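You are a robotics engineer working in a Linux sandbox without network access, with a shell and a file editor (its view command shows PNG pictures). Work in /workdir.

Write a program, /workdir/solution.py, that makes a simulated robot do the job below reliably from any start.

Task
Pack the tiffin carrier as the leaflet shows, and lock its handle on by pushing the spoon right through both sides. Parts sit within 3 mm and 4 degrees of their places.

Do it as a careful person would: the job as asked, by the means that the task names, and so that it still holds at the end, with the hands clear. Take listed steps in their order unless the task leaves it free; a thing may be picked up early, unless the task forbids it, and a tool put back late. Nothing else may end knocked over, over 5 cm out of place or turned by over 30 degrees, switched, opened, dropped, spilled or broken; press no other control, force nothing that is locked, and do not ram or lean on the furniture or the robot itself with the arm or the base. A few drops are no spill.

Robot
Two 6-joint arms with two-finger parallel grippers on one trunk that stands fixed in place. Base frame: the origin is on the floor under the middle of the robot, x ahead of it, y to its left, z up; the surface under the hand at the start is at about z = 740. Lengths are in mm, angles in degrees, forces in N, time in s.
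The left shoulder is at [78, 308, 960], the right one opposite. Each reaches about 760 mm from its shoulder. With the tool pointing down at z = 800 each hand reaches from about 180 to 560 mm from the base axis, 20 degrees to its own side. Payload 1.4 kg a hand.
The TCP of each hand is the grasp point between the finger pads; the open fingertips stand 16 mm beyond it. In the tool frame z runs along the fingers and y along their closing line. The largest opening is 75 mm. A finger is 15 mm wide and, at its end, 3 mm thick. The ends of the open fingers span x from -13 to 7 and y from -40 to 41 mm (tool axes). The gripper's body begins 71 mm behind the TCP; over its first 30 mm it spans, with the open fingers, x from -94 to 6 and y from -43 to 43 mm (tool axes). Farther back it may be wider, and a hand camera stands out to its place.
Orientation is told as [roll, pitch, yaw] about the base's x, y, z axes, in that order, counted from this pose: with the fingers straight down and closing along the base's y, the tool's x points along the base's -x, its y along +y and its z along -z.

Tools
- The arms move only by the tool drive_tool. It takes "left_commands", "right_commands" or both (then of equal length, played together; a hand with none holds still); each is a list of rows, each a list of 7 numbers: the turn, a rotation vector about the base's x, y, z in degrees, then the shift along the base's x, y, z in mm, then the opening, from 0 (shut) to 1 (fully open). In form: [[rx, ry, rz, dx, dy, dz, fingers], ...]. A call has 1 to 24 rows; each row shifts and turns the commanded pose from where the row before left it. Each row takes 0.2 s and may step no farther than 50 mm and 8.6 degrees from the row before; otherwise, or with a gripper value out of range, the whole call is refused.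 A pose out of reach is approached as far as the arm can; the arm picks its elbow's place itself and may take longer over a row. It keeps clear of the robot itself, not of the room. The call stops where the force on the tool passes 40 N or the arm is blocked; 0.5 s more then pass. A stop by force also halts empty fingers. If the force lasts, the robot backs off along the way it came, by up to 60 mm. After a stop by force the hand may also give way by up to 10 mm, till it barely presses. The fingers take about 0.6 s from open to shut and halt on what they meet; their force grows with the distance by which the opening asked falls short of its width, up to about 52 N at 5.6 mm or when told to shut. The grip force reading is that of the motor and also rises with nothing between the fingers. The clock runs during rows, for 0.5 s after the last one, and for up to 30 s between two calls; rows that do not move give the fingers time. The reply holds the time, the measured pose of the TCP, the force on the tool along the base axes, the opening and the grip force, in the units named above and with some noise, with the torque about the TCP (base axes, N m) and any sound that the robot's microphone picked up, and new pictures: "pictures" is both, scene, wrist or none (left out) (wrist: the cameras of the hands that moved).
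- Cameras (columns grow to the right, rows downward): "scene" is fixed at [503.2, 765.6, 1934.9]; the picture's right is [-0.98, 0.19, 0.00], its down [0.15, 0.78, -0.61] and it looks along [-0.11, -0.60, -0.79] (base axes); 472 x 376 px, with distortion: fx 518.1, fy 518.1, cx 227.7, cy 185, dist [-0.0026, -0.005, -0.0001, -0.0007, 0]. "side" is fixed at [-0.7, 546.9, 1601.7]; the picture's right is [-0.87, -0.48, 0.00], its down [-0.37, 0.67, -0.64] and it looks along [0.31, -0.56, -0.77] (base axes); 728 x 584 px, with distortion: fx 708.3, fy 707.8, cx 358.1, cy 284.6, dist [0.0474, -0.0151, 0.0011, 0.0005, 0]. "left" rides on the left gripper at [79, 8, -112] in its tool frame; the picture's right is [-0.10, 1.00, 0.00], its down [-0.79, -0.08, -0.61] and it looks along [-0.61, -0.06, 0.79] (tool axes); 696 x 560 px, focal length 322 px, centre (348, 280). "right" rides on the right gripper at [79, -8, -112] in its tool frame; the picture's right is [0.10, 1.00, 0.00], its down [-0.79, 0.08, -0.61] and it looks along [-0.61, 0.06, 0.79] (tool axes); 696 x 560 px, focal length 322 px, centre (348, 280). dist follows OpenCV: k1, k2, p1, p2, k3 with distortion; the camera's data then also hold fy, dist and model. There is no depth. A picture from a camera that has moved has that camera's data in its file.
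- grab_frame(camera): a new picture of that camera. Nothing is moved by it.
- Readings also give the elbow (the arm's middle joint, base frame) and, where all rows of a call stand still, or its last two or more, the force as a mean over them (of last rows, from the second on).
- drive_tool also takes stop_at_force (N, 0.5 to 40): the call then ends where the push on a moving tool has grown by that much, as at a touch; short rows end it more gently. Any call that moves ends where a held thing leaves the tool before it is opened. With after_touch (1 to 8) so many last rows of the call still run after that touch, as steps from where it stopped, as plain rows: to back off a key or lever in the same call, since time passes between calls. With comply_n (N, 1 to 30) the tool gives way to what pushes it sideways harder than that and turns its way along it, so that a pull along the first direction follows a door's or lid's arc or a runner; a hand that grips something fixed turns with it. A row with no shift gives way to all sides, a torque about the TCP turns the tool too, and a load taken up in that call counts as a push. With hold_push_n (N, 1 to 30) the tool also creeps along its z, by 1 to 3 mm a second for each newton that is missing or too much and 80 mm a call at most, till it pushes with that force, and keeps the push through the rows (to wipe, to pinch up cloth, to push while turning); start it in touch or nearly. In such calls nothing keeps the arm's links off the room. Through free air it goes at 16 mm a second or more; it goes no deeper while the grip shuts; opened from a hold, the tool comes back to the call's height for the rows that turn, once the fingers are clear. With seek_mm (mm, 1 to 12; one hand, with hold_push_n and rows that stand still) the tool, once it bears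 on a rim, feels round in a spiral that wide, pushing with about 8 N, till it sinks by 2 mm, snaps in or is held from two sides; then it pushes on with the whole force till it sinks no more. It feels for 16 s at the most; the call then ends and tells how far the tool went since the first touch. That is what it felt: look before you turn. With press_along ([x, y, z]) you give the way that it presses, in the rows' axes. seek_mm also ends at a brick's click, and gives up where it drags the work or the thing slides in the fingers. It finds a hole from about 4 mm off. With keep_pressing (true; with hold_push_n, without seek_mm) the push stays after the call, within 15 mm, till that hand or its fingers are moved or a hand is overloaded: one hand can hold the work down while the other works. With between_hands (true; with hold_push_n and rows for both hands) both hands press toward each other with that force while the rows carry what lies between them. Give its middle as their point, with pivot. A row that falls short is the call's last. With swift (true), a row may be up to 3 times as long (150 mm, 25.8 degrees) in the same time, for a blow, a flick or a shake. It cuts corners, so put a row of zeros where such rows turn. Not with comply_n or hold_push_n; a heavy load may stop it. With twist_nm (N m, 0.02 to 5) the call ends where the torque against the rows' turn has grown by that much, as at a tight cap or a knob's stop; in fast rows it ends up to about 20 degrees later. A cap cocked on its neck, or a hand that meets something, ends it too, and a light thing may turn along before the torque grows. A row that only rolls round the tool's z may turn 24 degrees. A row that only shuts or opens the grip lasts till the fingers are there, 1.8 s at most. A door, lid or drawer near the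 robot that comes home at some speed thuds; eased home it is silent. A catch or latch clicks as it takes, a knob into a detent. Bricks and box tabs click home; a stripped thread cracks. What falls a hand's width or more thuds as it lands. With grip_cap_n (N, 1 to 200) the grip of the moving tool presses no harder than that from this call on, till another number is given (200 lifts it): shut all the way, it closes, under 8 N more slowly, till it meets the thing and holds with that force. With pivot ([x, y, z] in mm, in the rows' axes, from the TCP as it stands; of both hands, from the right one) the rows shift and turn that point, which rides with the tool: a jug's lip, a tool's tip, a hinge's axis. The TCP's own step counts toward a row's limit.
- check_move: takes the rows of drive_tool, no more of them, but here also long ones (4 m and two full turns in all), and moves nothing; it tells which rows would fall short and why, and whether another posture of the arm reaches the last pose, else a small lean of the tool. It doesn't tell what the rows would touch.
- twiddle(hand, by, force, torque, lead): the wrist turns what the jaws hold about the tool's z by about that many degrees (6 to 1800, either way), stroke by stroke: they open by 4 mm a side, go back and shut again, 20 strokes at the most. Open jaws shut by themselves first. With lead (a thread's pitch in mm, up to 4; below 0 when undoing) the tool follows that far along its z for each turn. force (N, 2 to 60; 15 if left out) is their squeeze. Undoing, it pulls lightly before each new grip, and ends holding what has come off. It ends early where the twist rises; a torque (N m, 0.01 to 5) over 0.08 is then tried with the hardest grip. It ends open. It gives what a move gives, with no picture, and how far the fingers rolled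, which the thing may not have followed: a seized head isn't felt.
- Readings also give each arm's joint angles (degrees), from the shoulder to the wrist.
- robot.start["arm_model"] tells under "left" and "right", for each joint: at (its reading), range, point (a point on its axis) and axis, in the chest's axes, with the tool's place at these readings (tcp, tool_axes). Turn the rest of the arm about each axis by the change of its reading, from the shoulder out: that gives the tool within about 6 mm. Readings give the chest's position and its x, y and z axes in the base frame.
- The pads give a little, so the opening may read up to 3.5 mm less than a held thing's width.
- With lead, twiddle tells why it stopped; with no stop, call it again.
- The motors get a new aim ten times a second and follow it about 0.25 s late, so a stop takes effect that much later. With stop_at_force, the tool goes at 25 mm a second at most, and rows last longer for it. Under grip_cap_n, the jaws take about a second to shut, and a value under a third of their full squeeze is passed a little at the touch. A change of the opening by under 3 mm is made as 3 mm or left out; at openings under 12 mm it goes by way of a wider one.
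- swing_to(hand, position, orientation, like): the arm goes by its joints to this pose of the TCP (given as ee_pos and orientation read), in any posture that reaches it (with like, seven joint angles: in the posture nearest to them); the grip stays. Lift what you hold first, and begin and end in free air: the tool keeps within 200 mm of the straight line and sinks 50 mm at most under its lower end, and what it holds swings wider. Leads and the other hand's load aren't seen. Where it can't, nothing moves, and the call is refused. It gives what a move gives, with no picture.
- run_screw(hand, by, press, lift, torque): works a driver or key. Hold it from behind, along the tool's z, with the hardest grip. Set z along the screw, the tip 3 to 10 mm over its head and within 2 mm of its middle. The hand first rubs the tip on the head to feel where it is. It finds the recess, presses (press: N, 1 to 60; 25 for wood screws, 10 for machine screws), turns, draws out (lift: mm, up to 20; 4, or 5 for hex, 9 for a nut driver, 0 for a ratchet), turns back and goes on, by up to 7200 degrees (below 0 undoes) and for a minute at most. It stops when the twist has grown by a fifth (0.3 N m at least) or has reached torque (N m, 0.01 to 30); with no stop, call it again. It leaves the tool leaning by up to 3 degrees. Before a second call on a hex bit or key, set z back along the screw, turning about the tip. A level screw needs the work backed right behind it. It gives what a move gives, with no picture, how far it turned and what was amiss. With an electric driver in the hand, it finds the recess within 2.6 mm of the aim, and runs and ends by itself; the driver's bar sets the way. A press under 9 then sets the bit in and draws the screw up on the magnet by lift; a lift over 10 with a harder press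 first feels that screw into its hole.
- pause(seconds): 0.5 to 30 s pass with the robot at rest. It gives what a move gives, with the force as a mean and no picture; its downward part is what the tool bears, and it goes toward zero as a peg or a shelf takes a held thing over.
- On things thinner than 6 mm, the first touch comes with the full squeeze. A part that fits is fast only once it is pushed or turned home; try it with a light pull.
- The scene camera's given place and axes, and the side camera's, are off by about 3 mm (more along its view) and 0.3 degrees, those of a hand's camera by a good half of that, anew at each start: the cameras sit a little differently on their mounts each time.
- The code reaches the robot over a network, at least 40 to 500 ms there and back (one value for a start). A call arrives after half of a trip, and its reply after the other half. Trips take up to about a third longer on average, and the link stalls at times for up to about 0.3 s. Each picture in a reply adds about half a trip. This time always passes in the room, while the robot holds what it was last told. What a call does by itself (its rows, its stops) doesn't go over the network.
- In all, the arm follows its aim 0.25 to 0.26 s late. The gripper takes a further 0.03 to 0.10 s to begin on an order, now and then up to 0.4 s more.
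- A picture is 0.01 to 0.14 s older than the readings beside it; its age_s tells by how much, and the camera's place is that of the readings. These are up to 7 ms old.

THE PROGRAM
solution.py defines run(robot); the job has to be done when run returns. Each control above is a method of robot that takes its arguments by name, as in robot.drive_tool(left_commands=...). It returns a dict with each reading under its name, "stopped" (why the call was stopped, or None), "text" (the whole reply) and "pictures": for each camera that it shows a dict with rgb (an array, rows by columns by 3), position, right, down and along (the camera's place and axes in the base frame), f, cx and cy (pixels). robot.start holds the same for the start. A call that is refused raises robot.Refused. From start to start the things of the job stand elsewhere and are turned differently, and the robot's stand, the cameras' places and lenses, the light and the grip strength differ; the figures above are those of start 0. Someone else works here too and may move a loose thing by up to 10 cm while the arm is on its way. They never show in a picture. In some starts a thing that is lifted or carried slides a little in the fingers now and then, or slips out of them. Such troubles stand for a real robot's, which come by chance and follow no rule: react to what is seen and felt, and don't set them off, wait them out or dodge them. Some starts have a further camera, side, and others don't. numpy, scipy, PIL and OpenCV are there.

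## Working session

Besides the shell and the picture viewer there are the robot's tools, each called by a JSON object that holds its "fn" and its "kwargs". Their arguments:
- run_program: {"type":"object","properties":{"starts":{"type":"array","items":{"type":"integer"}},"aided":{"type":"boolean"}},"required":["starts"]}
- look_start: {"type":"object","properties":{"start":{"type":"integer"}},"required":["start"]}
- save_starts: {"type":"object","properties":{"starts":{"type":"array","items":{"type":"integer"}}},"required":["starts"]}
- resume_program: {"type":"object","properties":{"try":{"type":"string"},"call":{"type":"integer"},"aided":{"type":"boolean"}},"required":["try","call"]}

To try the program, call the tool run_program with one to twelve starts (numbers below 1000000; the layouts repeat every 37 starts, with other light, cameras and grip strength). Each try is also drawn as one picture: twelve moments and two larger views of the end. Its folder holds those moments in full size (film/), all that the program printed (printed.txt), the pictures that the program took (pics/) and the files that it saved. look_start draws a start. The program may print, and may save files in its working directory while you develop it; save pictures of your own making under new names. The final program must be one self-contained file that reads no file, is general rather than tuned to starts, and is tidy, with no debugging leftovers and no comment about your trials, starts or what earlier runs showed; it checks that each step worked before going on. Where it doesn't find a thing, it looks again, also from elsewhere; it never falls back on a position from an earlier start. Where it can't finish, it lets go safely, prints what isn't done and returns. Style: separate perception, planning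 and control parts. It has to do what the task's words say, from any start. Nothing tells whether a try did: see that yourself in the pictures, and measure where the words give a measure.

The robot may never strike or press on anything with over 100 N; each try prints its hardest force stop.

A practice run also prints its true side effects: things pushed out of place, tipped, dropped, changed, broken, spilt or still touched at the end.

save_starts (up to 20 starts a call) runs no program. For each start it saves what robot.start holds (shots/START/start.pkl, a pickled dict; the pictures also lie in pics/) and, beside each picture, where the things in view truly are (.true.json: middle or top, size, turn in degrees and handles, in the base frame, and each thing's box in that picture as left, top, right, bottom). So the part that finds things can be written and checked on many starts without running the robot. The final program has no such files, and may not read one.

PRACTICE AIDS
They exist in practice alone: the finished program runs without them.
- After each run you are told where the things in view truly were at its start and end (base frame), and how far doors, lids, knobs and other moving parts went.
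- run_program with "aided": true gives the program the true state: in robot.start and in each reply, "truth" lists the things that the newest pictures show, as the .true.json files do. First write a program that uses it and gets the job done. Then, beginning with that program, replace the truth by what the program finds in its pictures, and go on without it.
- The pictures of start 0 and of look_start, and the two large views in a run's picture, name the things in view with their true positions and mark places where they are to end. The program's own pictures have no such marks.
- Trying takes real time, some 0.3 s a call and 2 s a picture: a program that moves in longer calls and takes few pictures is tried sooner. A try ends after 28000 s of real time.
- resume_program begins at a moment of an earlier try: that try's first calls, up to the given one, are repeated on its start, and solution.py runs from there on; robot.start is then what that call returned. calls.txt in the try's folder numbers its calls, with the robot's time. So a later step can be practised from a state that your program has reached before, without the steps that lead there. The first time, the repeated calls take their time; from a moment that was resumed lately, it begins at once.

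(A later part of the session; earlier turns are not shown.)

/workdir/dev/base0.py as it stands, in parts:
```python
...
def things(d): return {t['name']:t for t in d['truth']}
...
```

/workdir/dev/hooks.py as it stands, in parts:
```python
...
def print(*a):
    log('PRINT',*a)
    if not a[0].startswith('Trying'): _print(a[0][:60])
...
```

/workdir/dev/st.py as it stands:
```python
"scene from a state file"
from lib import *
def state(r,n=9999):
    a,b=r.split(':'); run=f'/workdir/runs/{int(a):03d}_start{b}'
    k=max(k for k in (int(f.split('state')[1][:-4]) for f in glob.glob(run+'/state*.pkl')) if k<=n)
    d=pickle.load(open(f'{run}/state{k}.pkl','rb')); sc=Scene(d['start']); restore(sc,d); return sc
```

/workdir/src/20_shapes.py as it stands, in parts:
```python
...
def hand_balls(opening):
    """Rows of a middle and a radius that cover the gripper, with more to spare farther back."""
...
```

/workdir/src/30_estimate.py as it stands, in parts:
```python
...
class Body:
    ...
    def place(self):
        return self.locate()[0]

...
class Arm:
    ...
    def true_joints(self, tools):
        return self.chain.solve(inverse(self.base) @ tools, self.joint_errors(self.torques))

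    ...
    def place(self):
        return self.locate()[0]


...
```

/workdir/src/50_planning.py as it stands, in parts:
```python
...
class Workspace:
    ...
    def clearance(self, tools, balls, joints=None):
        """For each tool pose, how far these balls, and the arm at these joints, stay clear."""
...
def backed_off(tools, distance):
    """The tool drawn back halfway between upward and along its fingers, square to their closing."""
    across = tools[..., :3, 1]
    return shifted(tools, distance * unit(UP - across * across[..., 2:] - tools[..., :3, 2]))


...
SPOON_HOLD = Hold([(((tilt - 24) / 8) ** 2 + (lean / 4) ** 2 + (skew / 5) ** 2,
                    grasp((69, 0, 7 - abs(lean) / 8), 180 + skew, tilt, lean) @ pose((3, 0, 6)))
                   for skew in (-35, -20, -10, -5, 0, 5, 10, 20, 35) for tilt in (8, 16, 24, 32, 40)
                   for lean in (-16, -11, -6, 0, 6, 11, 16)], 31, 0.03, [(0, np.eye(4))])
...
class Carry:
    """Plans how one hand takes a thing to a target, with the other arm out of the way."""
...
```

View /workdir/runs/024_start106/film.png

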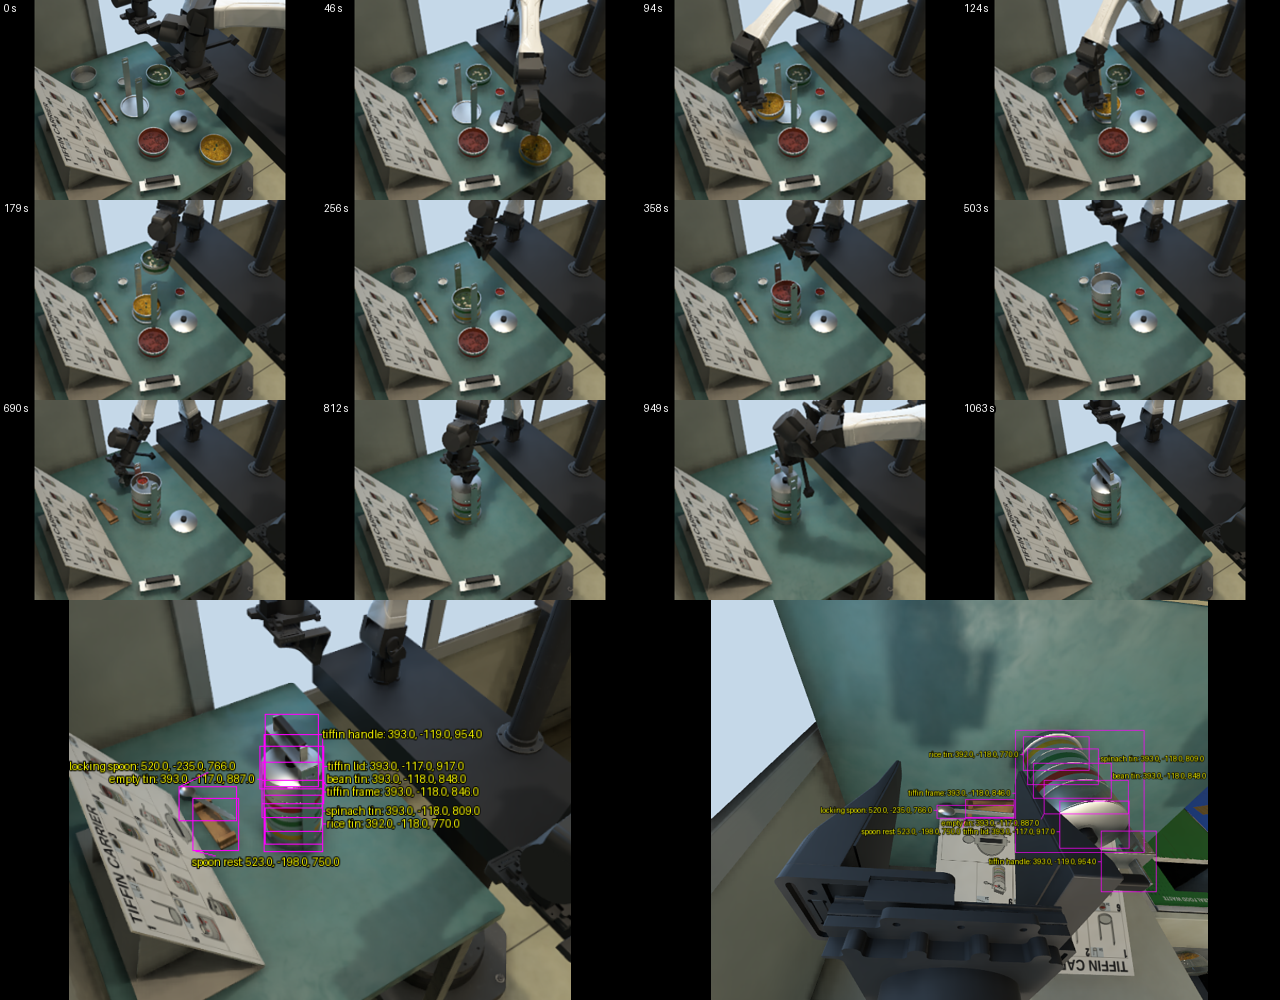

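```bash
cd /workdir && dev/lq 24:106 151 185 | cut -c1-330; cat src/20_shapes*
```

```text
151 look r lid 59 fram 61 curd 64 empt 48 hand 48 spoo 73  e [0.1 -1 108.8] t0.1 true [0 -1 108] t0
151 SITS True [-0 -0.5 0.1] bean t est [-0 -0.5 108.1] t0 true [0 -1 108] t0
151 DONE bean tin t 358
151 PLAN empty tin right 24 direct yaw 175 t20 way [0 70 16] 152 fingers r 21 -> 21.3 0.1 153 travel r[2 1.9 -1.8]
154 look r curd 89 empt 63 spoo 65  e [288.4 139.9 22.4] t0 true [288 141 22] t0 155 slide r[-1.3 0.2 -2.4]
156 look r curd 79 empt 57 spoo 70  e [288.3 139.9 22.4] t0 true [288 141 22] t0 157 slide r[0.7 0.6 1.3]
158 look r curd 65 empt 60 spoo 75  e [288.2 139.8 22.4] t0 true [288 141 22] t0 159 R [-1.5 2 -2.5] 160 R [0.6 -1.9 3.1] 161 R [1.6 1.3 1.2] 162 R [-0.3 -1.8 -0.8] 163 fingers r 0 -> 3.3 58.8 164 slide r[1.7 0.1 -1]
165 look r empt 55 curd 87 spoo 68  e [289.1 140.8 47.2] t0.6 true [289 142 46] t1
165 PLAN empty tin right 19 direct yaw 180 t19 way [0 70 16]
166 TEXT stopped in row 9 (right hand): the held thing left the tool; the commanded pose is now the measured one
168 PRINT Trying again: the right hand lost its hold. 169 fingers r 75 -> 75 0.1 170 travel r[0.8 1.7 0.8]
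171 look r pick 84 curd 58 fram 59 lid 67 empt? 36 hand 47 spoo 40  172 travel r[0.1 2.2 0.9]
173 look r curd 79 empt? 41 fram 58 hand 56 spoo? 14  174 travel r[-1.1 0.8 0]
175 look r fram 59 empt? 56 lid 47 hand 57 spoo? 42  175 search empty tin 3 1.18 [469 -269 750] -1 ('empty tin' [466 -268 772] 124 13 [737 808])
175 PLAN empty tin right 20 direct yaw 190 t10 way [0 70 16] 176 fingers r 21 -> 20.7 0.1 177 travel r[-1.2 -0.2 -0.3]
178 look r curd 72 fram 76 empt 67 spoo 73 e [150 73.2 32] t13 true [150 73 32] t13 179 slide r[-1.8 -1.5 -2.2]
180 look r curd 64 fram 71 empt 61 spoo 42 e [150 73.2 32.1] t13.1 true [150 73 32] t13 181 R [0.1 -1.3 -1.1] 182 slide r[0.5 -1.4 0.8]
183 look r curd 62 fram 67 empt 62 spoo 8 e [150 73.3 32] t13.1 true [150 73 32] t13 184 R [1 0.9 0.3] 185 fingers r 0 -> 3.3 59 

# =============================================================================
# The shapes of the parts and of the gripper
# =============================================================================

TABLE_TOP = 740.0


def ring(radius, z, ridge=0.0, count=48):
    """Outline samples: rows of a point, its tangent, and the width of a bright ridge or 0."""
    angles = np.linspace(0, 2 * np.pi, count, endpoint=False)
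    cos, sin, ones = np.cos(angles), np.sin(angles), np.ones(count)
    return np.c_[radius * cos, radius * sin, z * ones, -sin, cos, 0 * ones, ridge * ones]


def lines(corners, spacing=5.0, closed=False):
    """Outline samples along the straight lines through these corners."""
    corners = np.array(list(corners) + list(corners[:1]) * closed, float)
    samples = []
    for start, end in zip(corners[:-1], corners[1:]):
        count = max(2, round(np.linalg.norm(end - start) / spacing))
        samples += [np.r_[start + (end - start) * (k + 0.5) / count, unit(end - start), 0]
                    for k in range(count)]
    return np.array(samples)


def moved(samples, place):
    return np.c_[apply(place, samples[:, :3]), samples[:, 3:6] @ place[:3, :3].T, samples[:, 6]]


def mirrored(samples, axis):
    signs = np.ones(7)
    signs[[axis, axis + 3]] = -1
    return np.vstack([samples, samples * signs])


def both_ends(xs, ys, zs):
    return [Box(xs, ys, zs), Box(-np.array(xs), ys, zs)]


def disc(inner, outer, z):
    return np.vstack([ring(radius, z, count=count)
                      for radius, count in zip(np.linspace(inner, outer, 3), (5, 9, 16))])


class Shape:
    """A kind of thing in its own axes: z up from the middle of its foot, x along its length.

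    Its patches are pairs of a colour and the points where that colour shows. Its symmetry
    is the least turn that leaves it the same, or 0 if it is round.
    """

    def __init__(self, outline, solids, patches, radius, symmetry=0, height=0.0):
        self.outline, self.solids = np.vstack(outline), solids
        self.patches = [(colour, points[:, :3]) for colour, points in patches]
        self.radius, self.symmetry = radius, symmetry
        self.lie = Lie(pose(UP * height), self.patches, symmetry)
        self.points = np.vstack([self.outline[::3, :3], self.outline[::3, :3] * (1, 1, 0)])


# A way to rest on the table: the pose, the patches that then show, and the range of turns.
Lie = collections.namedtuple("Lie", "place patches turns")

TIN_WALL, TIN_PITCH, TIN_FLOOR = 51.6, 39.0, 7.0
FRAME_FLOOR, HANDLE_SEAT, SPOON_SEAT, FRAME_HEIGHT = 8.0, 179.5, 187.0, 212.0
REST_HEIGHT = 16.0


def tin(food=None):
    rim, wall = ring(TIN_WALL, 43.1, 2.4, 72), Tube(51, 52.4, 4, 43)
    if not food:
        return Shape([rim, ring(52.7, 43), ring(50.5, 42.9), ring(51, 5.2)],
                     [wall, Tube(0, 50, 0, 4.5)],
                     [("steel", disc(6, 45, 44.5)), ("no steel", ring(61, 44.5, count=24))], 53)
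    return Shape([rim, ring(52.2, 16.4, count=32), ring(52.2, 29, count=32)],
                 [wall, Tube(0, 50, 0, 24)],
                 [(food, disc(6, 45, 44.5)), ("no " + food, ring(61, 44.5, count=24))], 53)


def cup(food):
    return Shape([ring(20.15, 25.3, 2, 32), ring(21.2, 25.3, count=32), ring(20.6, 0.6, count=32)],
                 [Tube(19.4, 20.8, 0, 25), Tube(0, 20, 0, 20)],
                 [(food, disc(3, 15, 26.5)), ("no " + food, ring(27, 26.5, count=24))], 21)


LID = Shape([ring(52.9, 6.3, count=72), ring(10, 25, count=20), ring(11, 10.4, count=20)],
            [Tube(0, 52.5, 0, 6), Tube(0, 25, 0, 9), Tube(0, 10.4, 0, 25.2)],
            [("black", disc(1, 6, 26)), ("steel", disc(28, 46, 10)),
             ("no steel", ring(62, 7, count=24))], 53)
UPRIGHT = np.vstack([
    mirrored(lines([(58, 12, 12), (58, 12, 170)], 14), 1),
    mirrored(lines([(55, 12, 12), (55, 12, 205)], 14), 1),
    lines([(58, -12, 170), (58, -12, 206), (57.6, -8, 212),
           (57.6, 8, 212), (58, 12, 206), (58, 12, 170)], 5),
    lines([(55.4, -8, 212), (55.4, 8, 212)]), lines([(58, -10, 206), (58, 10, 206)]),
    lines([(58, -7.5, 191), (58, -7.5, 198), (58, 7.5, 198), (58, 7.5, 191)], 4, True)])
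FRAME = Shape(
    [ring(56.8, 12), ring(50.3, 7.5), mirrored(UPRIGHT, 0)],
    [Tube(0, 57, 0, 7), Tube(51, 57, 0, 12)] + both_ends((55, 58), (-12, 12), (0, 211)),
    [("steel", disc(6, 48, 12.5)), ("no steel", ring(66, 12.5, count=24))], 57, 180)
HANDLE_END = np.vstack([
    lines([(62, -16, 0), (62, -16, 35), (62, 16, 35), (62, 16, 0)], 5, True),
    lines([(62, -7.5, 11.5), (62, -7.5, 18.5), (62, 7.5, 18.5), (62, 7.5, 11.5)], 3, True),
    lines([(62, -16, 32.4), (62, 16, 32.4)], 8),
    mirrored(lines([(62, 16, 0), (51.5, 16, 0), (51.5, 16, 32.5)]), 1),
    lines([(45, -6.9, 35), (45, -6.9, 66.3), (45, 6.9, 66.3), (45, 6.9, 35)], 5, True)])
HANDLE = Shape(
    [mirrored(lines([(-62, 16, 35), (62, 16, 35)], 7), 1), mirrored(HANDLE_END, 0),
     mirrored(lines([(-38, 6.6, 68.7), (38, 6.6, 68.7)], 7), 1),
     mirrored(lines([(-38, 6.6, 55), (38, 6.6, 55)], 7), 1)],
    [Box((-62, 62), (-16, 16), (32.5, 35)), Box((-42, 42), (-6.6, 6.6), (55, 68.7))]
    + both_ends((51.5, 62), (-16, 16), (0, 35)) + both_ends((42, 45), (-6.9, 6.9), (33, 66.3)),
    [("black", lines([(-38, 0, 69), (38, 0, 69)])),
     ("no black", mirrored(lines([(-38, 22, 69), (38, 22, 69)], 10), 1)),
     ("steel", mirrored(lines([(-58, 10, 35.5), (58, 10, 35.5)], 10), 1))], 30, 180)
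SPOON = Shape(
    [mirrored(lines([(45, 5.9, 6), (-79, 5.9, 6)], 7), 1),
     mirrored(lines([(45, 5.9, 4), (-79, 5.9, 4)], 7), 1),
     lines([(-79, -5.9, 6), (-91, -2, 5.7), (-91, 2, 5.7), (-79, 5.9, 6)], 2),
     lines([(-91, 0, 4.6), (-91, 0, 5.4)], 0.16),
     lines(ring(1, 8, count=20)[:, :3] * (22.1, 15.6, 1) + (69, 0, 0), closed=True)],
    [Box((-91, 47), (-5.9, 5.9), (4, 6.3)), Box((53, 85), (-11, 11), (0, 7.5))],
    [("steel", lines([(-80, 0, 7), (45, 0, 7)], 10)),
     ("no steel", mirrored(lines([(-80, 13, 7), (30, 13, 7)], 15), 1)),
     ("steel", disc(3, 10, 8)[:, :3] + (69, 0, 0)),
     ("no steel", ring(28, 8, count=12)[:, :3] + (69, 0, 0))], 0, 360, REST_HEIGHT)
REST = Shape(
    [mirrored(lines([(-60, 17.7, 4.3), (60, 17.7, 4.3)], 8), 1),
     mirrored(lines([(45, -18, 20), (45, 18, 20), (55, 18, 20), (55, -18, 20)], 4, True), 0)],
    [Box((-60, 60), (-18, 18), (0, 4))] + both_ends((45, 55), (-18, 18), (0, 20)),
    [("wood", mirrored(lines([(-54, 14, 5), (54, 14, 5)], 9), 1)),
     ("wood", mirrored(mirrored(lines([(50, 9, 20.5), (50, 17, 20.5)], 2), 0), 1))], 0, 180)
LEAFLET = Shape(
    [lines([(-210, 38, 265), (-210, -96, 4.5), (210, -96, 4.5), (210, 38, 265)], 12)],
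    [Hull([(x, y, z) for x in (-210, 210) for y, z in ((-96, 0), (96, 0), (38, 265))])],
    [("steel", lines([(-200, -91, 16), (200, -91, 16)], 20)),
     ("no steel", lines([(-200, -108, 0), (200, -108, 0)], 20)),
     ("steel", mirrored(lines([(200, -91, 16), (200, -70, 58)], 10), 0)),
     ("no steel", mirrored(lines([(222, -96, 0), (222, -86, 20)]), 0))], 0, 360)

SHAPES = {"rice tin": tin("yellow"), "bean tin": tin("red"), "spinach tin": tin("green"),
          "lid": LID, "empty tin": tin(), "frame": FRAME, "pickle cup": cup("red"),
          "curd cup": cup("steel"), "handle": HANDLE, "rest": REST, "spoon": SPOON,
          "leaflet": LEAFLET}
FALLEN_LIES = {
    SPOON: [SPOON.lie._replace(place=pose(UP * height, (0, pitch, 0)))
            for height, pitch in ((-1.5, -1.4), (10, 8), (21, 18), (9, -8))],
    HANDLE: [Lie(pose(UP * 23.4, (103, 0, 0)),
                 [("black", lines([(-38, 7, 56), (38, 7, 56), (38, 7, 68), (-38, 7, 68)], 8)),
                  ("steel", mirrored(lines([(57, 16, 2), (57, 16, 34), (0, 16, 34)]), 0)),
                  ("table", lines([(-35, 0, 8), (35, 0, 8)], 8))], 360)]}

# A finger's cross-sections in the tool's axes: z, least x, greatest x, thickness.
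FINGER_SECTIONS = [(16, -5, 6, 2), (0, -20, 6, 5), (-20, -39, 6, 11), (-32, -50, 6, 17),
                   (-43, -65, 6, 23), (-45, -95, 6, 27), (-66, -95, 6, 27)]
HAND_SOLIDS = [Box((-97, 6), (-43, 43), (-90, -66)), Box((-94, -15), (-29, 29), (-106, -90)),
               Box((-73, -15), (-29, 29), (-175, -106))]
CAMERA_SOLIDS = [Box((-16, 75), (-12, 12), (-126, -114)), Box((72, 100), (-21, 21), (-135, -106))]
TRUNK_SOLIDS = [Box((-130, 173), (-435, 435), (790, 869)), Box((-110, -30), (-38, 38), (860, 1900))]
SHOULDER_SOLIDS = [Tube(0, 46, -60, 0), Tube(0, 64, 0, 90)]


@functools.lru_cache(maxsize=None)
def finger_solids(opening):
    return [Hull([(x, side * (opening / 2 + y), z) for z, least, greatest, thickness in pair
                  for x in (least, greatest) for y in (0, thickness)])
            for side in (-1, 1) for pair in zip(FINGER_SECTIONS[:-1], FINGER_SECTIONS[1:])]


@functools.lru_cache(maxsize=None)
def hand_balls(opening):
    """Rows of a middle and a radius that cover the gripper, with more to spare farther back."""
    sections, balls = np.array(FINGER_SECTIONS[::-1]).T, []
    for z in (16, 10, 3, -5, -14, -23, -32, -42, -52):
        least, greatest, thickness = (np.interp(z, sections[0], row) for row in sections[1:])
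        balls += [(x, side * (opening / 2 + y), z, 0) for side in (-1, 1) for y in (0, thickness)
                  for x in np.linspace(least, greatest, 2 + int((greatest - least) / 18))]
    balls += [(x, side * (opening / 2 + y), -53, 8)
              for side in (-1, 1) for y in (6, 20) for x in (-88, -76, -64)]
    balls += [(x, y, -78, 11) for x in np.linspace(-88, -3, 6) for y in np.linspace(-34, 34, 5)]
    balls += [(-44, 0, z, 28) for z in (-105, -125, -145)] + [(-84, 0, -98, 12)]
    balls += [(x, 0, -120, 10) for x in range(0, 75, 15)] + [(86, y, -120, 17) for y in (-8, 8)]
    balls = np.array(balls, float)
    balls[:, 3] += 1 + 0.03 * np.linalg.norm(balls[:, :3] - (0, 0, 16), axis=1)
    return balls
```

```bash
cd /workdir && cat src/60_hand* src/65_moves*
```

```text
# =============================================================================
# Control: one hand
# =============================================================================

PARKED = {"left": ((270, 330, 985), 0, 5), "right": ((260, -300, 985), 0, 5)}


class Hand:
    """Brings one soft arm to true poses, against the friction in its joints."""

    COMPLIANCE = np.array([0.72, 0.72, 0.72, 5.7, 5.7, 5.7])
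    FRICTION = np.array([0.28, 0.4, 0.35, 0.55, 0.5, 0.4])
    USUAL_BIAS = np.array([0, 0.1, 0.15, -0.1, 0, 0])
    BIAS_RANGE = np.array([0.8, 1.0, 1.5, 2.0, 1.2, 0.8])
    FULL_OPENING = 75.0

    def __init__(self, robot, scene, side):
        self.robot, self.scene, self.side, self.arm = robot, scene, side, scene.arms[side]
        self.opening = robot.start[side + "_gripper_width"]
        self.bias = self.USUAL_BIAS

    def sag(self, joints):
        """How far the joints would rest from their commands if they had no friction."""
        arm, torques = self.arm, self.arm.chain.weight_torques
        return self.bias + self.COMPLIANCE * (torques(joints, arm.load, arm.load_at) - torques(joints))

    def friction(self, joints):
        torques = self.arm.chain.weight_torques(joints, self.arm.load, self.arm.load_at)
        return self.FRICTION + 0.05 * abs(torques)

    def shakes(self, count):
        """Offsets for so many joint commands, which swing just beyond the friction and fade out."""
        sizes = np.r_[np.minimum(0.9 + 0.1 * np.arange(count - 1), 1.8)[::-1], 0]
        return np.outer(sizes * np.resize([1, -1], count)[::-1],
                        self.friction(self.arm.joints) * [1, 1, -1, 1, 1, 1])

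    def drive(self, commands):
        """Plays a list of joint commands."""
        rows, last = [], self.arm.chain.forward(self.arm.command)[0]
        for before, command in zip([self.arm.command, *commands], commands):
            for joints in np.linspace(before, command, 2 + int(abs(command - before).max() / 8))[1:]:
                for tool in between(last, self.arm.chain.forward(joints)[0], 48, 8.4):
                    rows.append([*turn_of(tool @ inverse(last)), *(tool - last)[:3, 3],
                                 min(self.opening / self.FULL_OPENING, 1)])
                    last = tool
        self.arm.command = commands[-1]
        for part in np.array_split(rows, math.ceil(len(rows) / 24)):
            try:
                reply = self.robot.drive_tool(**{self.side + "_commands": part.tolist()})
            except self.robot.Refused:
                raise self.halted("was refused a move") from None
            self.arm.read(reply)
            if "left the tool" in reply["text"]:
                self.arm.load = 0
                raise self.halted("lost its hold")
            if reply["stopped"] or "out of reach" in reply["text"]:
                raise self.halted("stopped short")

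    def halted(self, reason):
        """A halt leaves both arms' commands in doubt, so they are set to where the arms stand."""
        self.bias = self.USUAL_BIAS
        for side, arm in self.scene.arms.items():
            arm.command = arm.joints
            with contextlib.suppress(self.robot.Refused):
                arm.read(self.robot.swing_to(hand=side, like=np.insert(arm.joints, 2, 0).tolist(),
                                             **told_pose(arm.chain.forward(arm.joints)[0])))
        return Trouble(f"the {self.side} hand {reason}")

    def trace(self, tools):
        """Moves through true poses, each joint's command leading by what its friction takes."""
        path = self.arm.readings_at(np.array(tools))
        ways = np.tanh(np.diff(path, axis=0, prepend=[self.arm.joints]) / 0.03)
        commands = [joints - self.sag(joints) + way * self.friction(joints)
                    for joints, way in zip(path, ways)]
        self.drive(commands + commands[-1:])

    def follow(self, tools):
        """Moves through true poses, and a little way back if something holds the hand up."""
        way = [self.arm.place, *tools]
        self.trace(tools)
        if self.miss(tools[-1]) > 20:
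            misses = [self.miss(tool) for tool in way]
            way_back = way[np.argmin(misses)::-1]
            self.trace([tool for tool in way_back if self.miss(tool) < min(misses) + 60])
            raise self.halted("met something on its way")

    def slide(self, goal, step=12.0):
        self.follow(between(self.arm.place, goal, step, 3.0))

    def travel(self, goal, opening=None):
        """Moves along a clear route; an opening that is given is set where there is room for it."""
        space = Workspace(self.scene, self.side)
        if opening not in (None, self.opening):
            if not space.frees_fingers(self.arm.place, self.arm.opening, opening):
                roomy = space.frees_fingers(goal, self.arm.opening, opening)
                self.travel(goal if roomy else grasp(*PARKED[self.side]))
            self.set_fingers(opening)
        balls = [load_balls(thing, inverse(thing.place) @ self.arm.place)
                 for thing in self.scene.things.values() if thing.holder == self.side]
        balls.append(hand_balls(round(self.arm.opening)))
        self.bias = 0.7 * self.bias + 0.3 * self.USUAL_BIAS
        self.follow(Route(space, self.arm.place, goal, np.vstack(balls)).poses())

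    def visit(self, tip, heading, tilt):
        """Travels to a place above the table; a thing in the hand stays level."""
        goal = grasp(tip, heading, tilt)
        if self.arm.load:
            across = self.arm.place[:3, 1]
            goal[:3, :3] = (yawed(heading + np.arctan2(*across[:2]) / DEG) @ self.arm.place)[:3, :3]
        self.travel(goal, None if self.arm.load else self.FULL_OPENING)

    def rattle(self, goal):
        """Makes a short, slow move with rattling commands, which free the joints."""
        start, joints = self.arm.readings_at(np.array([self.arm.place, goal]))
        steps = min(int(self.miss(goal)) + 1, 15)
        path = np.r_[np.linspace(start, joints, steps + 1)[1:], [joints] * min(12, 24 - steps)]
        self.drive(path - self.sag(joints) + self.shakes(len(path)))
        return self.arm.joints + self.scene.belief.mean[self.arm.play] * self.arm.pull - joints

    def miss(self, goal):
        return math.dist(goal[:3, 3], self.arm.place[:3, 3])

    def ease(self, goal, tolerance, miss=None):
        """Brings the tool exactly to its goal, in free air; miss() may tell how far off it is."""
        misses = []
        for gain in (0.6, 0.4, 0.3, 0.25, 0.2, 0.2, 0.15, 0.15):
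            self.bias = np.clip(self.bias + gain * np.clip(self.rattle(goal), -1, 1),
                                self.USUAL_BIAS - self.BIAS_RANGE, self.USUAL_BIAS + self.BIAS_RANGE)
            misses.append(miss() if miss else self.miss(goal))
            if misses[-1] < tolerance * 1.15 ** (len(misses) - 1):
                return
            if len(misses) > 3 and min(misses) > tolerance + 3.5:
                raise self.halted("is held back by something")

    def mend(self, goal):
        """Eases the tool to its goal if the last move has left it well off."""
        if self.miss(goal) > 3.5:
            self.ease(goal, 2)

    def set_fingers(self, opening):
        self.opening = opening
        self.drive([self.arm.command] * 2)

    def picture(self):
        data = self.robot.grab_frame(camera=self.side)["pictures"][self.side]
        return self.scene.picture(self.side, data)

    def look(self, *wanted):
        """Takes a picture; unless hidden, these things have to show where they are thought to be."""
        picture = self.picture()
        merits = self.scene.observe(picture)
        for thing in wanted:
            if isinstance(thing.parent, Thing) and (merits[thing.name] or 1) < 0.55:
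                merits.update(self.scene.follow(picture, thing))
            seen = [merits.get(part.name) for part in self.scene.stack(thing)]
            if max(filter(None, seen), default=1) < LIKELY:
                if not thing.holder:
                    thing.lose()
                raise Trouble(f"the {thing.name} is not where it was")
        return merits

    def turn_to(self, thing, outline, direction, angle, space=None):
        """Goes where the camera sees this outline of a thing, at that angle from a line."""
        space = space or Workspace(self.scene, self.side)
        self.travel(plan_view(self.scene, space, thing, outline, direction, angle), self.FULL_OPENING)


# =============================================================================
# Control: picking a thing up and putting it in its place
# =============================================================================


def pick(hand, thing, plan):
    hold = HOLDS[thing.name]

    def tool(distance):
        return backed_off(thing.place @ plan.spin @ plan.grip, distance)

    opening = hold.loose if thing.parent else hold.wide
    hand.travel(tool(55), opening)
    hand.look(thing)
    try:
        hand.slide(tool(22))
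        hand.look(thing)
        hand.mend(tool(22))
        hand.slide(tool(0), 8)
        hand.look(thing)
        hand.ease(tool(0), 1 if thing.parent else 1.4)
        hand.set_fingers(0)
        if not hold.fits(hand.arm.opening):
            hand.set_fingers(opening)
            raise Trouble(f"the fingers missed the {thing.name}")
    except Trouble:
        hand.slide(backed_off(hand.arm.place, 35))
        thing.doubt(spread(0, 3, 3, 0))
        raise
    thing.turn(plan.spin)
    hand.scene.gripped(thing, hand.arm, plan.grip)
    hand.arm.load = sum(HOLDS[part.name].mass for part in hand.scene.stack(thing))
    hand.arm.load_at = apply(thing.local, UP * 15)
    if not plan.target.entered_by(thing):
        hand.slide(shifted(hand.arm.place, UP * 26))
        hand.look(thing)


class Placing:
    """Sets a held thing down on its target. Offsets from the target are in the target's axes."""

    # The point of the thing that is lined up, and how much its misses along each axis count.
    POINT, WEIGHTS = (0, 0, 0), (1, 1, 0.5)

    def __init__(self, hand, other_hand, thing, plan):
        self.hand, self.other_hand, self.watched = hand, other_hand, False
        self.thing, self.target, self.way, self.yaw = thing, plan.target, plan.way, plan.yaw
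        self.slant = 0

    def tool(self, offset):
        place = self.target.place(offset) @ pose(turn=(0, self.slant, 0)) @ yawed(self.yaw)
        return place @ inverse(self.thing.local)

    def offset(self):
        return apply(inverse(self.target.place()) @ self.thing.place, self.POINT) - self.POINT

    def look(self, *wanted):
        if self.target.frame:
            self.target.frame.doubt(spread(0, 0.3, 0.3, 0))
        self.thing.doubt((0.1 if self.watched else 0.04) * SLIDE, about=self.hand.arm.place)
        if self.watched:
            self.other_hand.look()
        return self.hand.look(*wanted)

    def watch(self):
        """Has the other hand's camera watch the top of the frame from the side, if it can."""
        frame, space = self.target.frame, Workspace(self.hand.scene, self.other_hand.side)
        space.keep_off(self.hand.arm, self.tool(UP * 0))
        with contextlib.suppress(Trouble):
            top = FRAME.outline[FRAME.outline[:, 2] > 180]
            self.other_hand.turn_to(frame, top, frame.place[:3, 1], 0, space)
            self.watched = True

    def slide(self, offset):
        self.hand.slide(self.tool(offset), 6)
        self.look()

    def creep(self, offset):
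        self.hand.rattle(self.tool(offset))
        return self.look()

    def line_up(self, offset, tolerance=0.8, rounds=3):
        def miss():
            return np.linalg.norm((self.offset() - offset) * self.WEIGHTS)

        for _ in range(rounds):
            if miss() > tolerance + 0.3:
                self.hand.ease(self.tool(offset), tolerance, miss)
                self.look()

    def run(self):
        if not self.target.entered_by(self.thing):
            self.bring_near()
        elif not self.thing.shape.symmetry:
            self.yaw = yaw_of(inverse(self.target.place()) @ self.thing.place)
        self.bring_home()
        self.let_go()

    def bring_near(self):
        self.hand.travel(self.tool(self.way[0]))
        self.look(*([self.thing, self.target.frame] if self.target.frame else []))
        self.hand.ease(self.tool(self.way[0]), 2.5)
        for offset in self.way[1:]:
            self.slide(offset)

    def bring_home(self):
        self.slide(UP * 9)
        self.creep(UP * 0)

    def let_go(self):
        self.thing.attach(self.target.frame)
        self.hand.set_fingers(HOLDS[self.thing.name].loose)
        self.hand.arm.load = 0
        self.hand.slide(backed_off(self.hand.arm.place, 45), 7)
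        self.thing.doubt(spread(2, 2, 1, 1.5))
        if self.target.frame:
            self.target.frame.doubt(spread(0, 1, 1, 0))
        self.hand.look()


class Nesting(Placing):
    """Centres a round part over the one below, and again just short of resting on it."""

    def bring_home(self):
        self.slide(UP * 9)
        self.line_up(UP * 7, 1.1, 2)
        self.line_up(UP * 1)


class SlippingOn(Placing):
    """Hooks one of the handle's sleeves over its upright, draws it close, and lowers the other."""

    WEIGHTS = (1, 1, 0.7)
    CLEAR = FRAME_HEIGHT - HANDLE_SEAT

    def bring_home(self):
        self.watch()
        self.look()
        self.enter()
        self.slide(UP * 8)
        self.creep(UP * 0)

    def enter(self):
        for draw in (1.5, 2.5, 0.5):
            if self.offset()[2] < self.CLEAR:
                self.slide((*self.offset()[:2], self.CLEAR + 9))
            self.slant = 3.5
            self.slide((2, 0, self.CLEAR + 9))
            self.line_up((2, 0, self.CLEAR + 7))
            self.hand.rattle(self.tool((2, 0, self.CLEAR)))
            self.creep((-draw, 0, self.CLEAR - 0.5))
            self.slant = 0
            self.creep((-draw, 0, self.CLEAR - 10))
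            if self.offset()[2] < self.CLEAR - 7:
                return
        raise Trouble("the handle does not go over the uprights")


class Threading(Placing):
    """Pushes the spoon through the slots of both sides, lining its tip up before each."""

    POINT, WEIGHTS = (-91, 0, 5.2), (0.4, 1, 0.8)
    # The offsets at which the tip comes to each side, and how high it goes to clear the slots.
    SIDES, RISE = (136, 19), 2.8

    def bring_home(self):
        self.watch()
        self.look()
        for side in self.SIDES:
            if self.offset()[0] > side - 10:
                for distance in np.arange(side + 8, self.offset()[0] - 10, 19)[::-1]:
                    if not self.push((distance, 0, self.RISE)):
                        raise Trouble("the spoon sticks in the slot")
                self.enter(side)
        for _ in range(3):
            self.creep(UP * 0.5)
            if abs(self.offset()[0]) < 0.8:
                break

    def push(self, offset):
        """Creeps on; tells whether the spoon got there and left the carrier standing as it was."""
        stand = self.target.place()[:2, 3]
        merits = self.creep(offset)
        return (self.offset()[0] < offset[0] + 4 and (merits["handle"] or 1) > 0.4
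                and math.dist(stand, self.target.place()[:2, 3]) < 3)

    def enter(self, side):
        """Goes in by small, rising steps, since a tip that meets the wall dips as the wrist gives."""
        for aside, rise in ((0, 0), (0, 2), (0, -2), (1.5, 1), (-1.5, 1)):
            self.line_up((side + 4, aside, self.RISE + rise))
            before = self.hand.arm.place
            for depth in (0, 2, 4):
                self.hand.rattle(self.tool((side - depth, aside, self.RISE + rise + depth / 2)))
            if self.push((side - 13, aside, self.RISE + 1)):
                return
            self.hand.rattle(before)
            self.look(self.target.frame)
        raise Trouble("the spoon does not go into the slot")
```

```bash
cd /workdir && cat > /tmp/a.py <<'E'
import sys; sys.path.insert(0,'/workdir/dev')
from st import *
np.set_printoptions(precision=0,suppress=True,linewidth=200)
for n in (445,):
  sc=state('24:106',n)
  sp=sc.things['spoon']
  for side in sc.arms:
    c=Carry(sc,side,sp); tools=sp.place@SPOON_HOLD.grips
    j,room=c.space.arm.true_joints(tools)
    j2,room2=c.space.arm.true_joints(backed_off(tools,55))
    g=c.space.clearance(tools,hand_balls(49),j); g2=c.space.clearance(backed_off(tools,55),hand_balls(49),j2)
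    keys=[(s,t,l) for s in (-35, -20, -10, -5, 0, 5, 10, 20, 35) for t in (8, 16, 24, 32, 40) for l in (-16, -11, -6, 0, 6, 11, 16)]
    print(side,(room>3).sum(),(g>0).sum())
    for i in np.argsort(-np.minimum(np.minimum(room,room2)-3,np.minimum(g,g2)))[:6]:
        print(keys[i],j[i],round(room[i]),round(room2[i]),round(g[i],1),round(g2[i],1))
print(sc.arms['right'].chain.__dict__.keys())
E
python3 /tmp/a.py; sed -n 100,250p src/10_geometry.py
```

```text
left 0 0
(-35, 8, -16) [  54.   88.   14.   83.  114.  123.] -77 -78 -40.9 -35.8
(-20, 8, -16) [  55.   88.   14.   88.  116.  140.] -81 -83 -43.3 -35.0
(-35, 8, -11) [  53.   88.   14.   88.  111.  124.] -84 -86 -42.2 -45.2
(-35, 16, -16) [  55.   88.   14.   89.  120.  127.] -84 -86 -44.6 -30.3
(-10, 8, -16) [  55.   88.   14.   91.  116.  152.] -84 -86 -44.9 -30.3
(-5, 8, -16) [  55.   88.   14.   93.  116.  158.] -86 -88 -42.4 -27.1
right 105 0
(-10, 8, 0) [  -4.   59.   69.   56.   66. -100.] 19 16 -2.4 37.9
(-35, 8, -6) [ -4.  54.  80.  41.  68. -72.] 27 25 -2.5 40.0
(-20, 8, 0) [ -4.  59.  69.  55.  66. -90.] 19 15 -2.7 38.2
(5, 8, 6) [  -4.   65.   57.   70.   69. -116.] 5 4 -2.8 26.0
(-5, 8, 0) [  -4.   59.   69.   57.   66. -105.] 16 15 -3.0 38.1
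(-10, 16, 0) [  -7.   62.   65.   61.   58. -104.] 16 13 -3.1 37.1
dict_keys(['points', 'axes', 'limits', 'zero', 'tool', 'wrist', 'senses', 'links'])
    turn = turn_of(end[:3, :3] @ start[:3, :3].T)
    count = int(max(np.linalg.norm(shift) / step, np.linalg.norm(turn) / turn_step)) + 1
    shares = np.arange(1, count + 1)[:, None] / count
    result = np.tile(np.eye(4), (count, 1, 1))
    result[:, :3, :3] = Rotation.from_rotvec(shares * turn * DEG).as_matrix() @ start[:3, :3]
    result[:, :3, 3] = start[:3, 3] + shares * shift
    return result


class Hull:
    """A convex solid."""

    def __init__(self, corners):
        self.corners = np.array(corners, float)
        self.planes = np.unique(ConvexHull(self.corners).equations.round(5), axis=0)

    def distance(self, points):
        return (points @ self.planes[:, :3].T + self.planes[:, 3]).max(axis=-1)

    def hides(self, eye, points, margin):
        """Whether the solid, grown by margin, lies between the eye and each point."""
        at_eye = self.planes[:, :3] @ eye + self.planes[:, 3] - margin
        rate = (points - eye) @ self.planes[:, :3].T + 1e-9
        share = -at_eye / rate
        enters = np.where(rate < 0, share, 0).max(axis=1)
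        leaves = np.where(rate > 0, share, 1).min(axis=1)
        return np.maximum(enters, 0) < np.minimum(leaves, 1)


class Box(Hull):
    def __init__(self, xs, ys, zs):
        super().__init__(list(itertools.product(xs, ys, zs)))
        self.middle = self.corners.mean(axis=0)
        self.half = np.ptp(self.corners, axis=0) / 2

    def distance(self, points):
        out = np.abs(points - self.middle) - self.half
        return np.linalg.norm(np.maximum(out, 0), axis=-1) + np.minimum(out.max(axis=-1), 0)


class Tube:
    """A round wall about the z axis, or a full cylinder where inner is 0."""

    def __init__(self, inner, outer, bottom, top):
        self.inner, self.outer = inner or -outer, outer
        self.bottom, self.top = bottom, top
        self.corners = np.array(list(itertools.product(*[(-outer, outer)] * 2, (bottom, top))))

    def distance(self, points):
        radius, z = np.hypot(points[..., 0], points[..., 1]), points[..., 2]
        across = np.maximum(self.inner - radius, radius - self.outer)
        along = np.maximum(self.bottom - z, z - self.top)
        return (np.hypot(np.maximum(across, 0), np.maximum(along, 0))
                + np.minimum(np.maximum(across, along), 0))

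    def hides(self, eye, points, margin):
        ray = points - eye + 1e-9
        levels = np.array([[self.bottom - margin], [self.top + margin]])
        first, last = np.sort(np.clip((levels - eye[2]) / ray[:, 2], 0, 1), axis=0)
        nearest = np.clip(-(ray[:, :2] @ eye[:2]) / (ray[:, :2] ** 2).sum(axis=1), first, last)
        radii = [np.linalg.norm(eye[:2] + s[:, None] * ray[:, :2], axis=1)
                 for s in (first, last, nearest)]
        return ((first < last) & (radii[2] < self.outer + margin)
                & (np.maximum(radii[0], radii[1]) > self.inner - margin))


class Balls:
    def __init__(self, middles, radius):
        self.tree, self.radius = cKDTree(middles), radius
        self.corners = np.vstack([middles - radius, middles + radius])

    def distance(self, points):
        return self.tree.query(points)[0] - self.radius


class Chain:
    """The kinematics of one arm: a swivel, three parallel joints, and a wrist of two."""

    JOINTS = [0, 1, 3, 4, 5, 6]
    LINK_MASSES = np.array([1.4, 1.0, 0.45, 0.4, 0.7])
    BALL_RADIUS = 42.0

    def __init__(self, model, chest):
        self.points = np.array(model["point"])[self.JOINTS] + chest
        self.axes = unit(np.array(model["axis"])[self.JOINTS])
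        self.limits = np.array(model["range"])[self.JOINTS]
        self.zero = np.array(model["at"])[self.JOINTS]
        self.tool = pose(np.array(model["tcp"]) + chest, turn_of(np.array(model["tool_axes"]).T))
        # Restate the model in the square posture: upper arm up, forearm ahead, tool down.
        square = np.array([0.0, 0.0, 90.0, 90.0, 90.0, 0.0])
        self.tool, self.points, self.axes = self.forward(square)
        self.zero = square
        self.wrist = np.r_[self.points[5, :2], self.points[4, 2]]
        self.senses = np.sign(self.axes.sum(axis=1))
        # In the arm's plane, a link is the complex number: height + i * reach.
        self.links = np.diff(np.vstack([self.points[:4], self.wrist]), axis=0) @ [1j, 0, 1]

    def forward(self, joints):
        """The tool's pose, and a point on each joint's axis with its direction."""
        moved, points, axes = np.eye(4), [], []
        for point, axis, angle in zip(self.points, self.axes, joints - self.zero):
            points.append(apply(moved, point))
            axes.append(moved[:3, :3] @ axis)
            turn = pose(turn=axis * angle)
            turn[:3, 3] = point - turn[:3, :3] @ point
            moved = moved @ turn
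        return moved @ self.tool, np.array(points), np.array(axes)

    def weight_torques(self, joints, load=0.0, load_at=(0, 0, 0)):
        """The torques (N m) that the arm's weight and a load (kg) put on the joints."""
        tool, points, axes = self.forward(joints)
        middles = np.array([points[1:3].mean(axis=0), points[2:4].mean(axis=0), points[4],
                            points[5], points[5] + 40 * tool[:3, 2], apply(tool, load_at)])
        weights = -9.81e-3 * np.r_[self.LINK_MASSES, load][:, None] * UP
        return np.array([axes[j] @ np.cross(middles - points[j], weights)[max(j - 1, 0):].sum(0)
                         for j in range(6)])

    def solve(self, tools, errors=0.0):
        """Joint angles for a stack of tool poses, and how far each posture is from a limit."""
        turns = tools[:, :3, :3]
        wrist = tools[:, :3, 3] + turns @ apply(inverse(self.tool), self.wrist) - self.points[0]
        swivel = np.arctan2(wrist[:, 1], wrist[:, 0])
        ahead = np.c_[np.cos(swivel), np.sin(swivel), 0 * swivel]
        aside = np.cross(UP, ahead)
        fingers = turns[:, :, 2]
        lean = np.arcsin(np.clip((fingers * aside).sum(axis=1), -1, 1))
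        pitch = np.arctan2((fingers * ahead).sum(axis=1), -fingers[:, 2])
        roll = np.arctan2((turns[:, :, 0] * aside).sum(axis=1),
                          (turns[:, :, 1] * aside).sum(axis=1))
        shoulder, upper, fore, hand = self.links
        span = (wrist[:, 2] + 1j * np.hypot(wrist[:, 0], wrist[:, 1])
                - shoulder - hand * np.exp(-1j * pitch))
        cosine = (abs(span) ** 2 - abs(upper) ** 2 - abs(fore) ** 2) / (2 * abs(upper * fore))
        bend = np.arccos(np.clip(cosine, -1, 1))
        second = np.angle(span / (abs(upper) + abs(fore) * np.exp(1j * bend)) / upper)
        third = bend - np.angle(fore / upper)
        angles = np.c_[swivel, second, third, -pitch - second - third, lean, -roll] / DEG
        joints = self.zero + angles * self.senses
        least, greatest = self.limits.T + errors
        room = np.minimum(joints - least, greatest - joints).min(axis=1)
        return joints, np.minimum(room, (abs(upper) + abs(fore) - abs(span) - 2) / 3)

    def balls(self, joints):
        """For a stack of joint angles, the middles of balls that cover forearm and wrist."""
        angles = (joints - self.zero) * self.senses * DEG
        turns = np.exp(1j * np.cumsum(angles[:, 1:4], axis=1))
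        elbow, bend, wrist = (self.links[0] + np.cumsum(self.links[1:] * turns, axis=1)).T
        flat = np.array([*np.linspace(elbow, bend, 6), wrist, wrist + 68j * turns[:, 2]]).T
        return self.points[0] + np.stack([flat.imag * np.cos(angles[:, :1]),
                                          flat.imag * np.sin(angles[:, :1]), flat.real], axis=-1)
```

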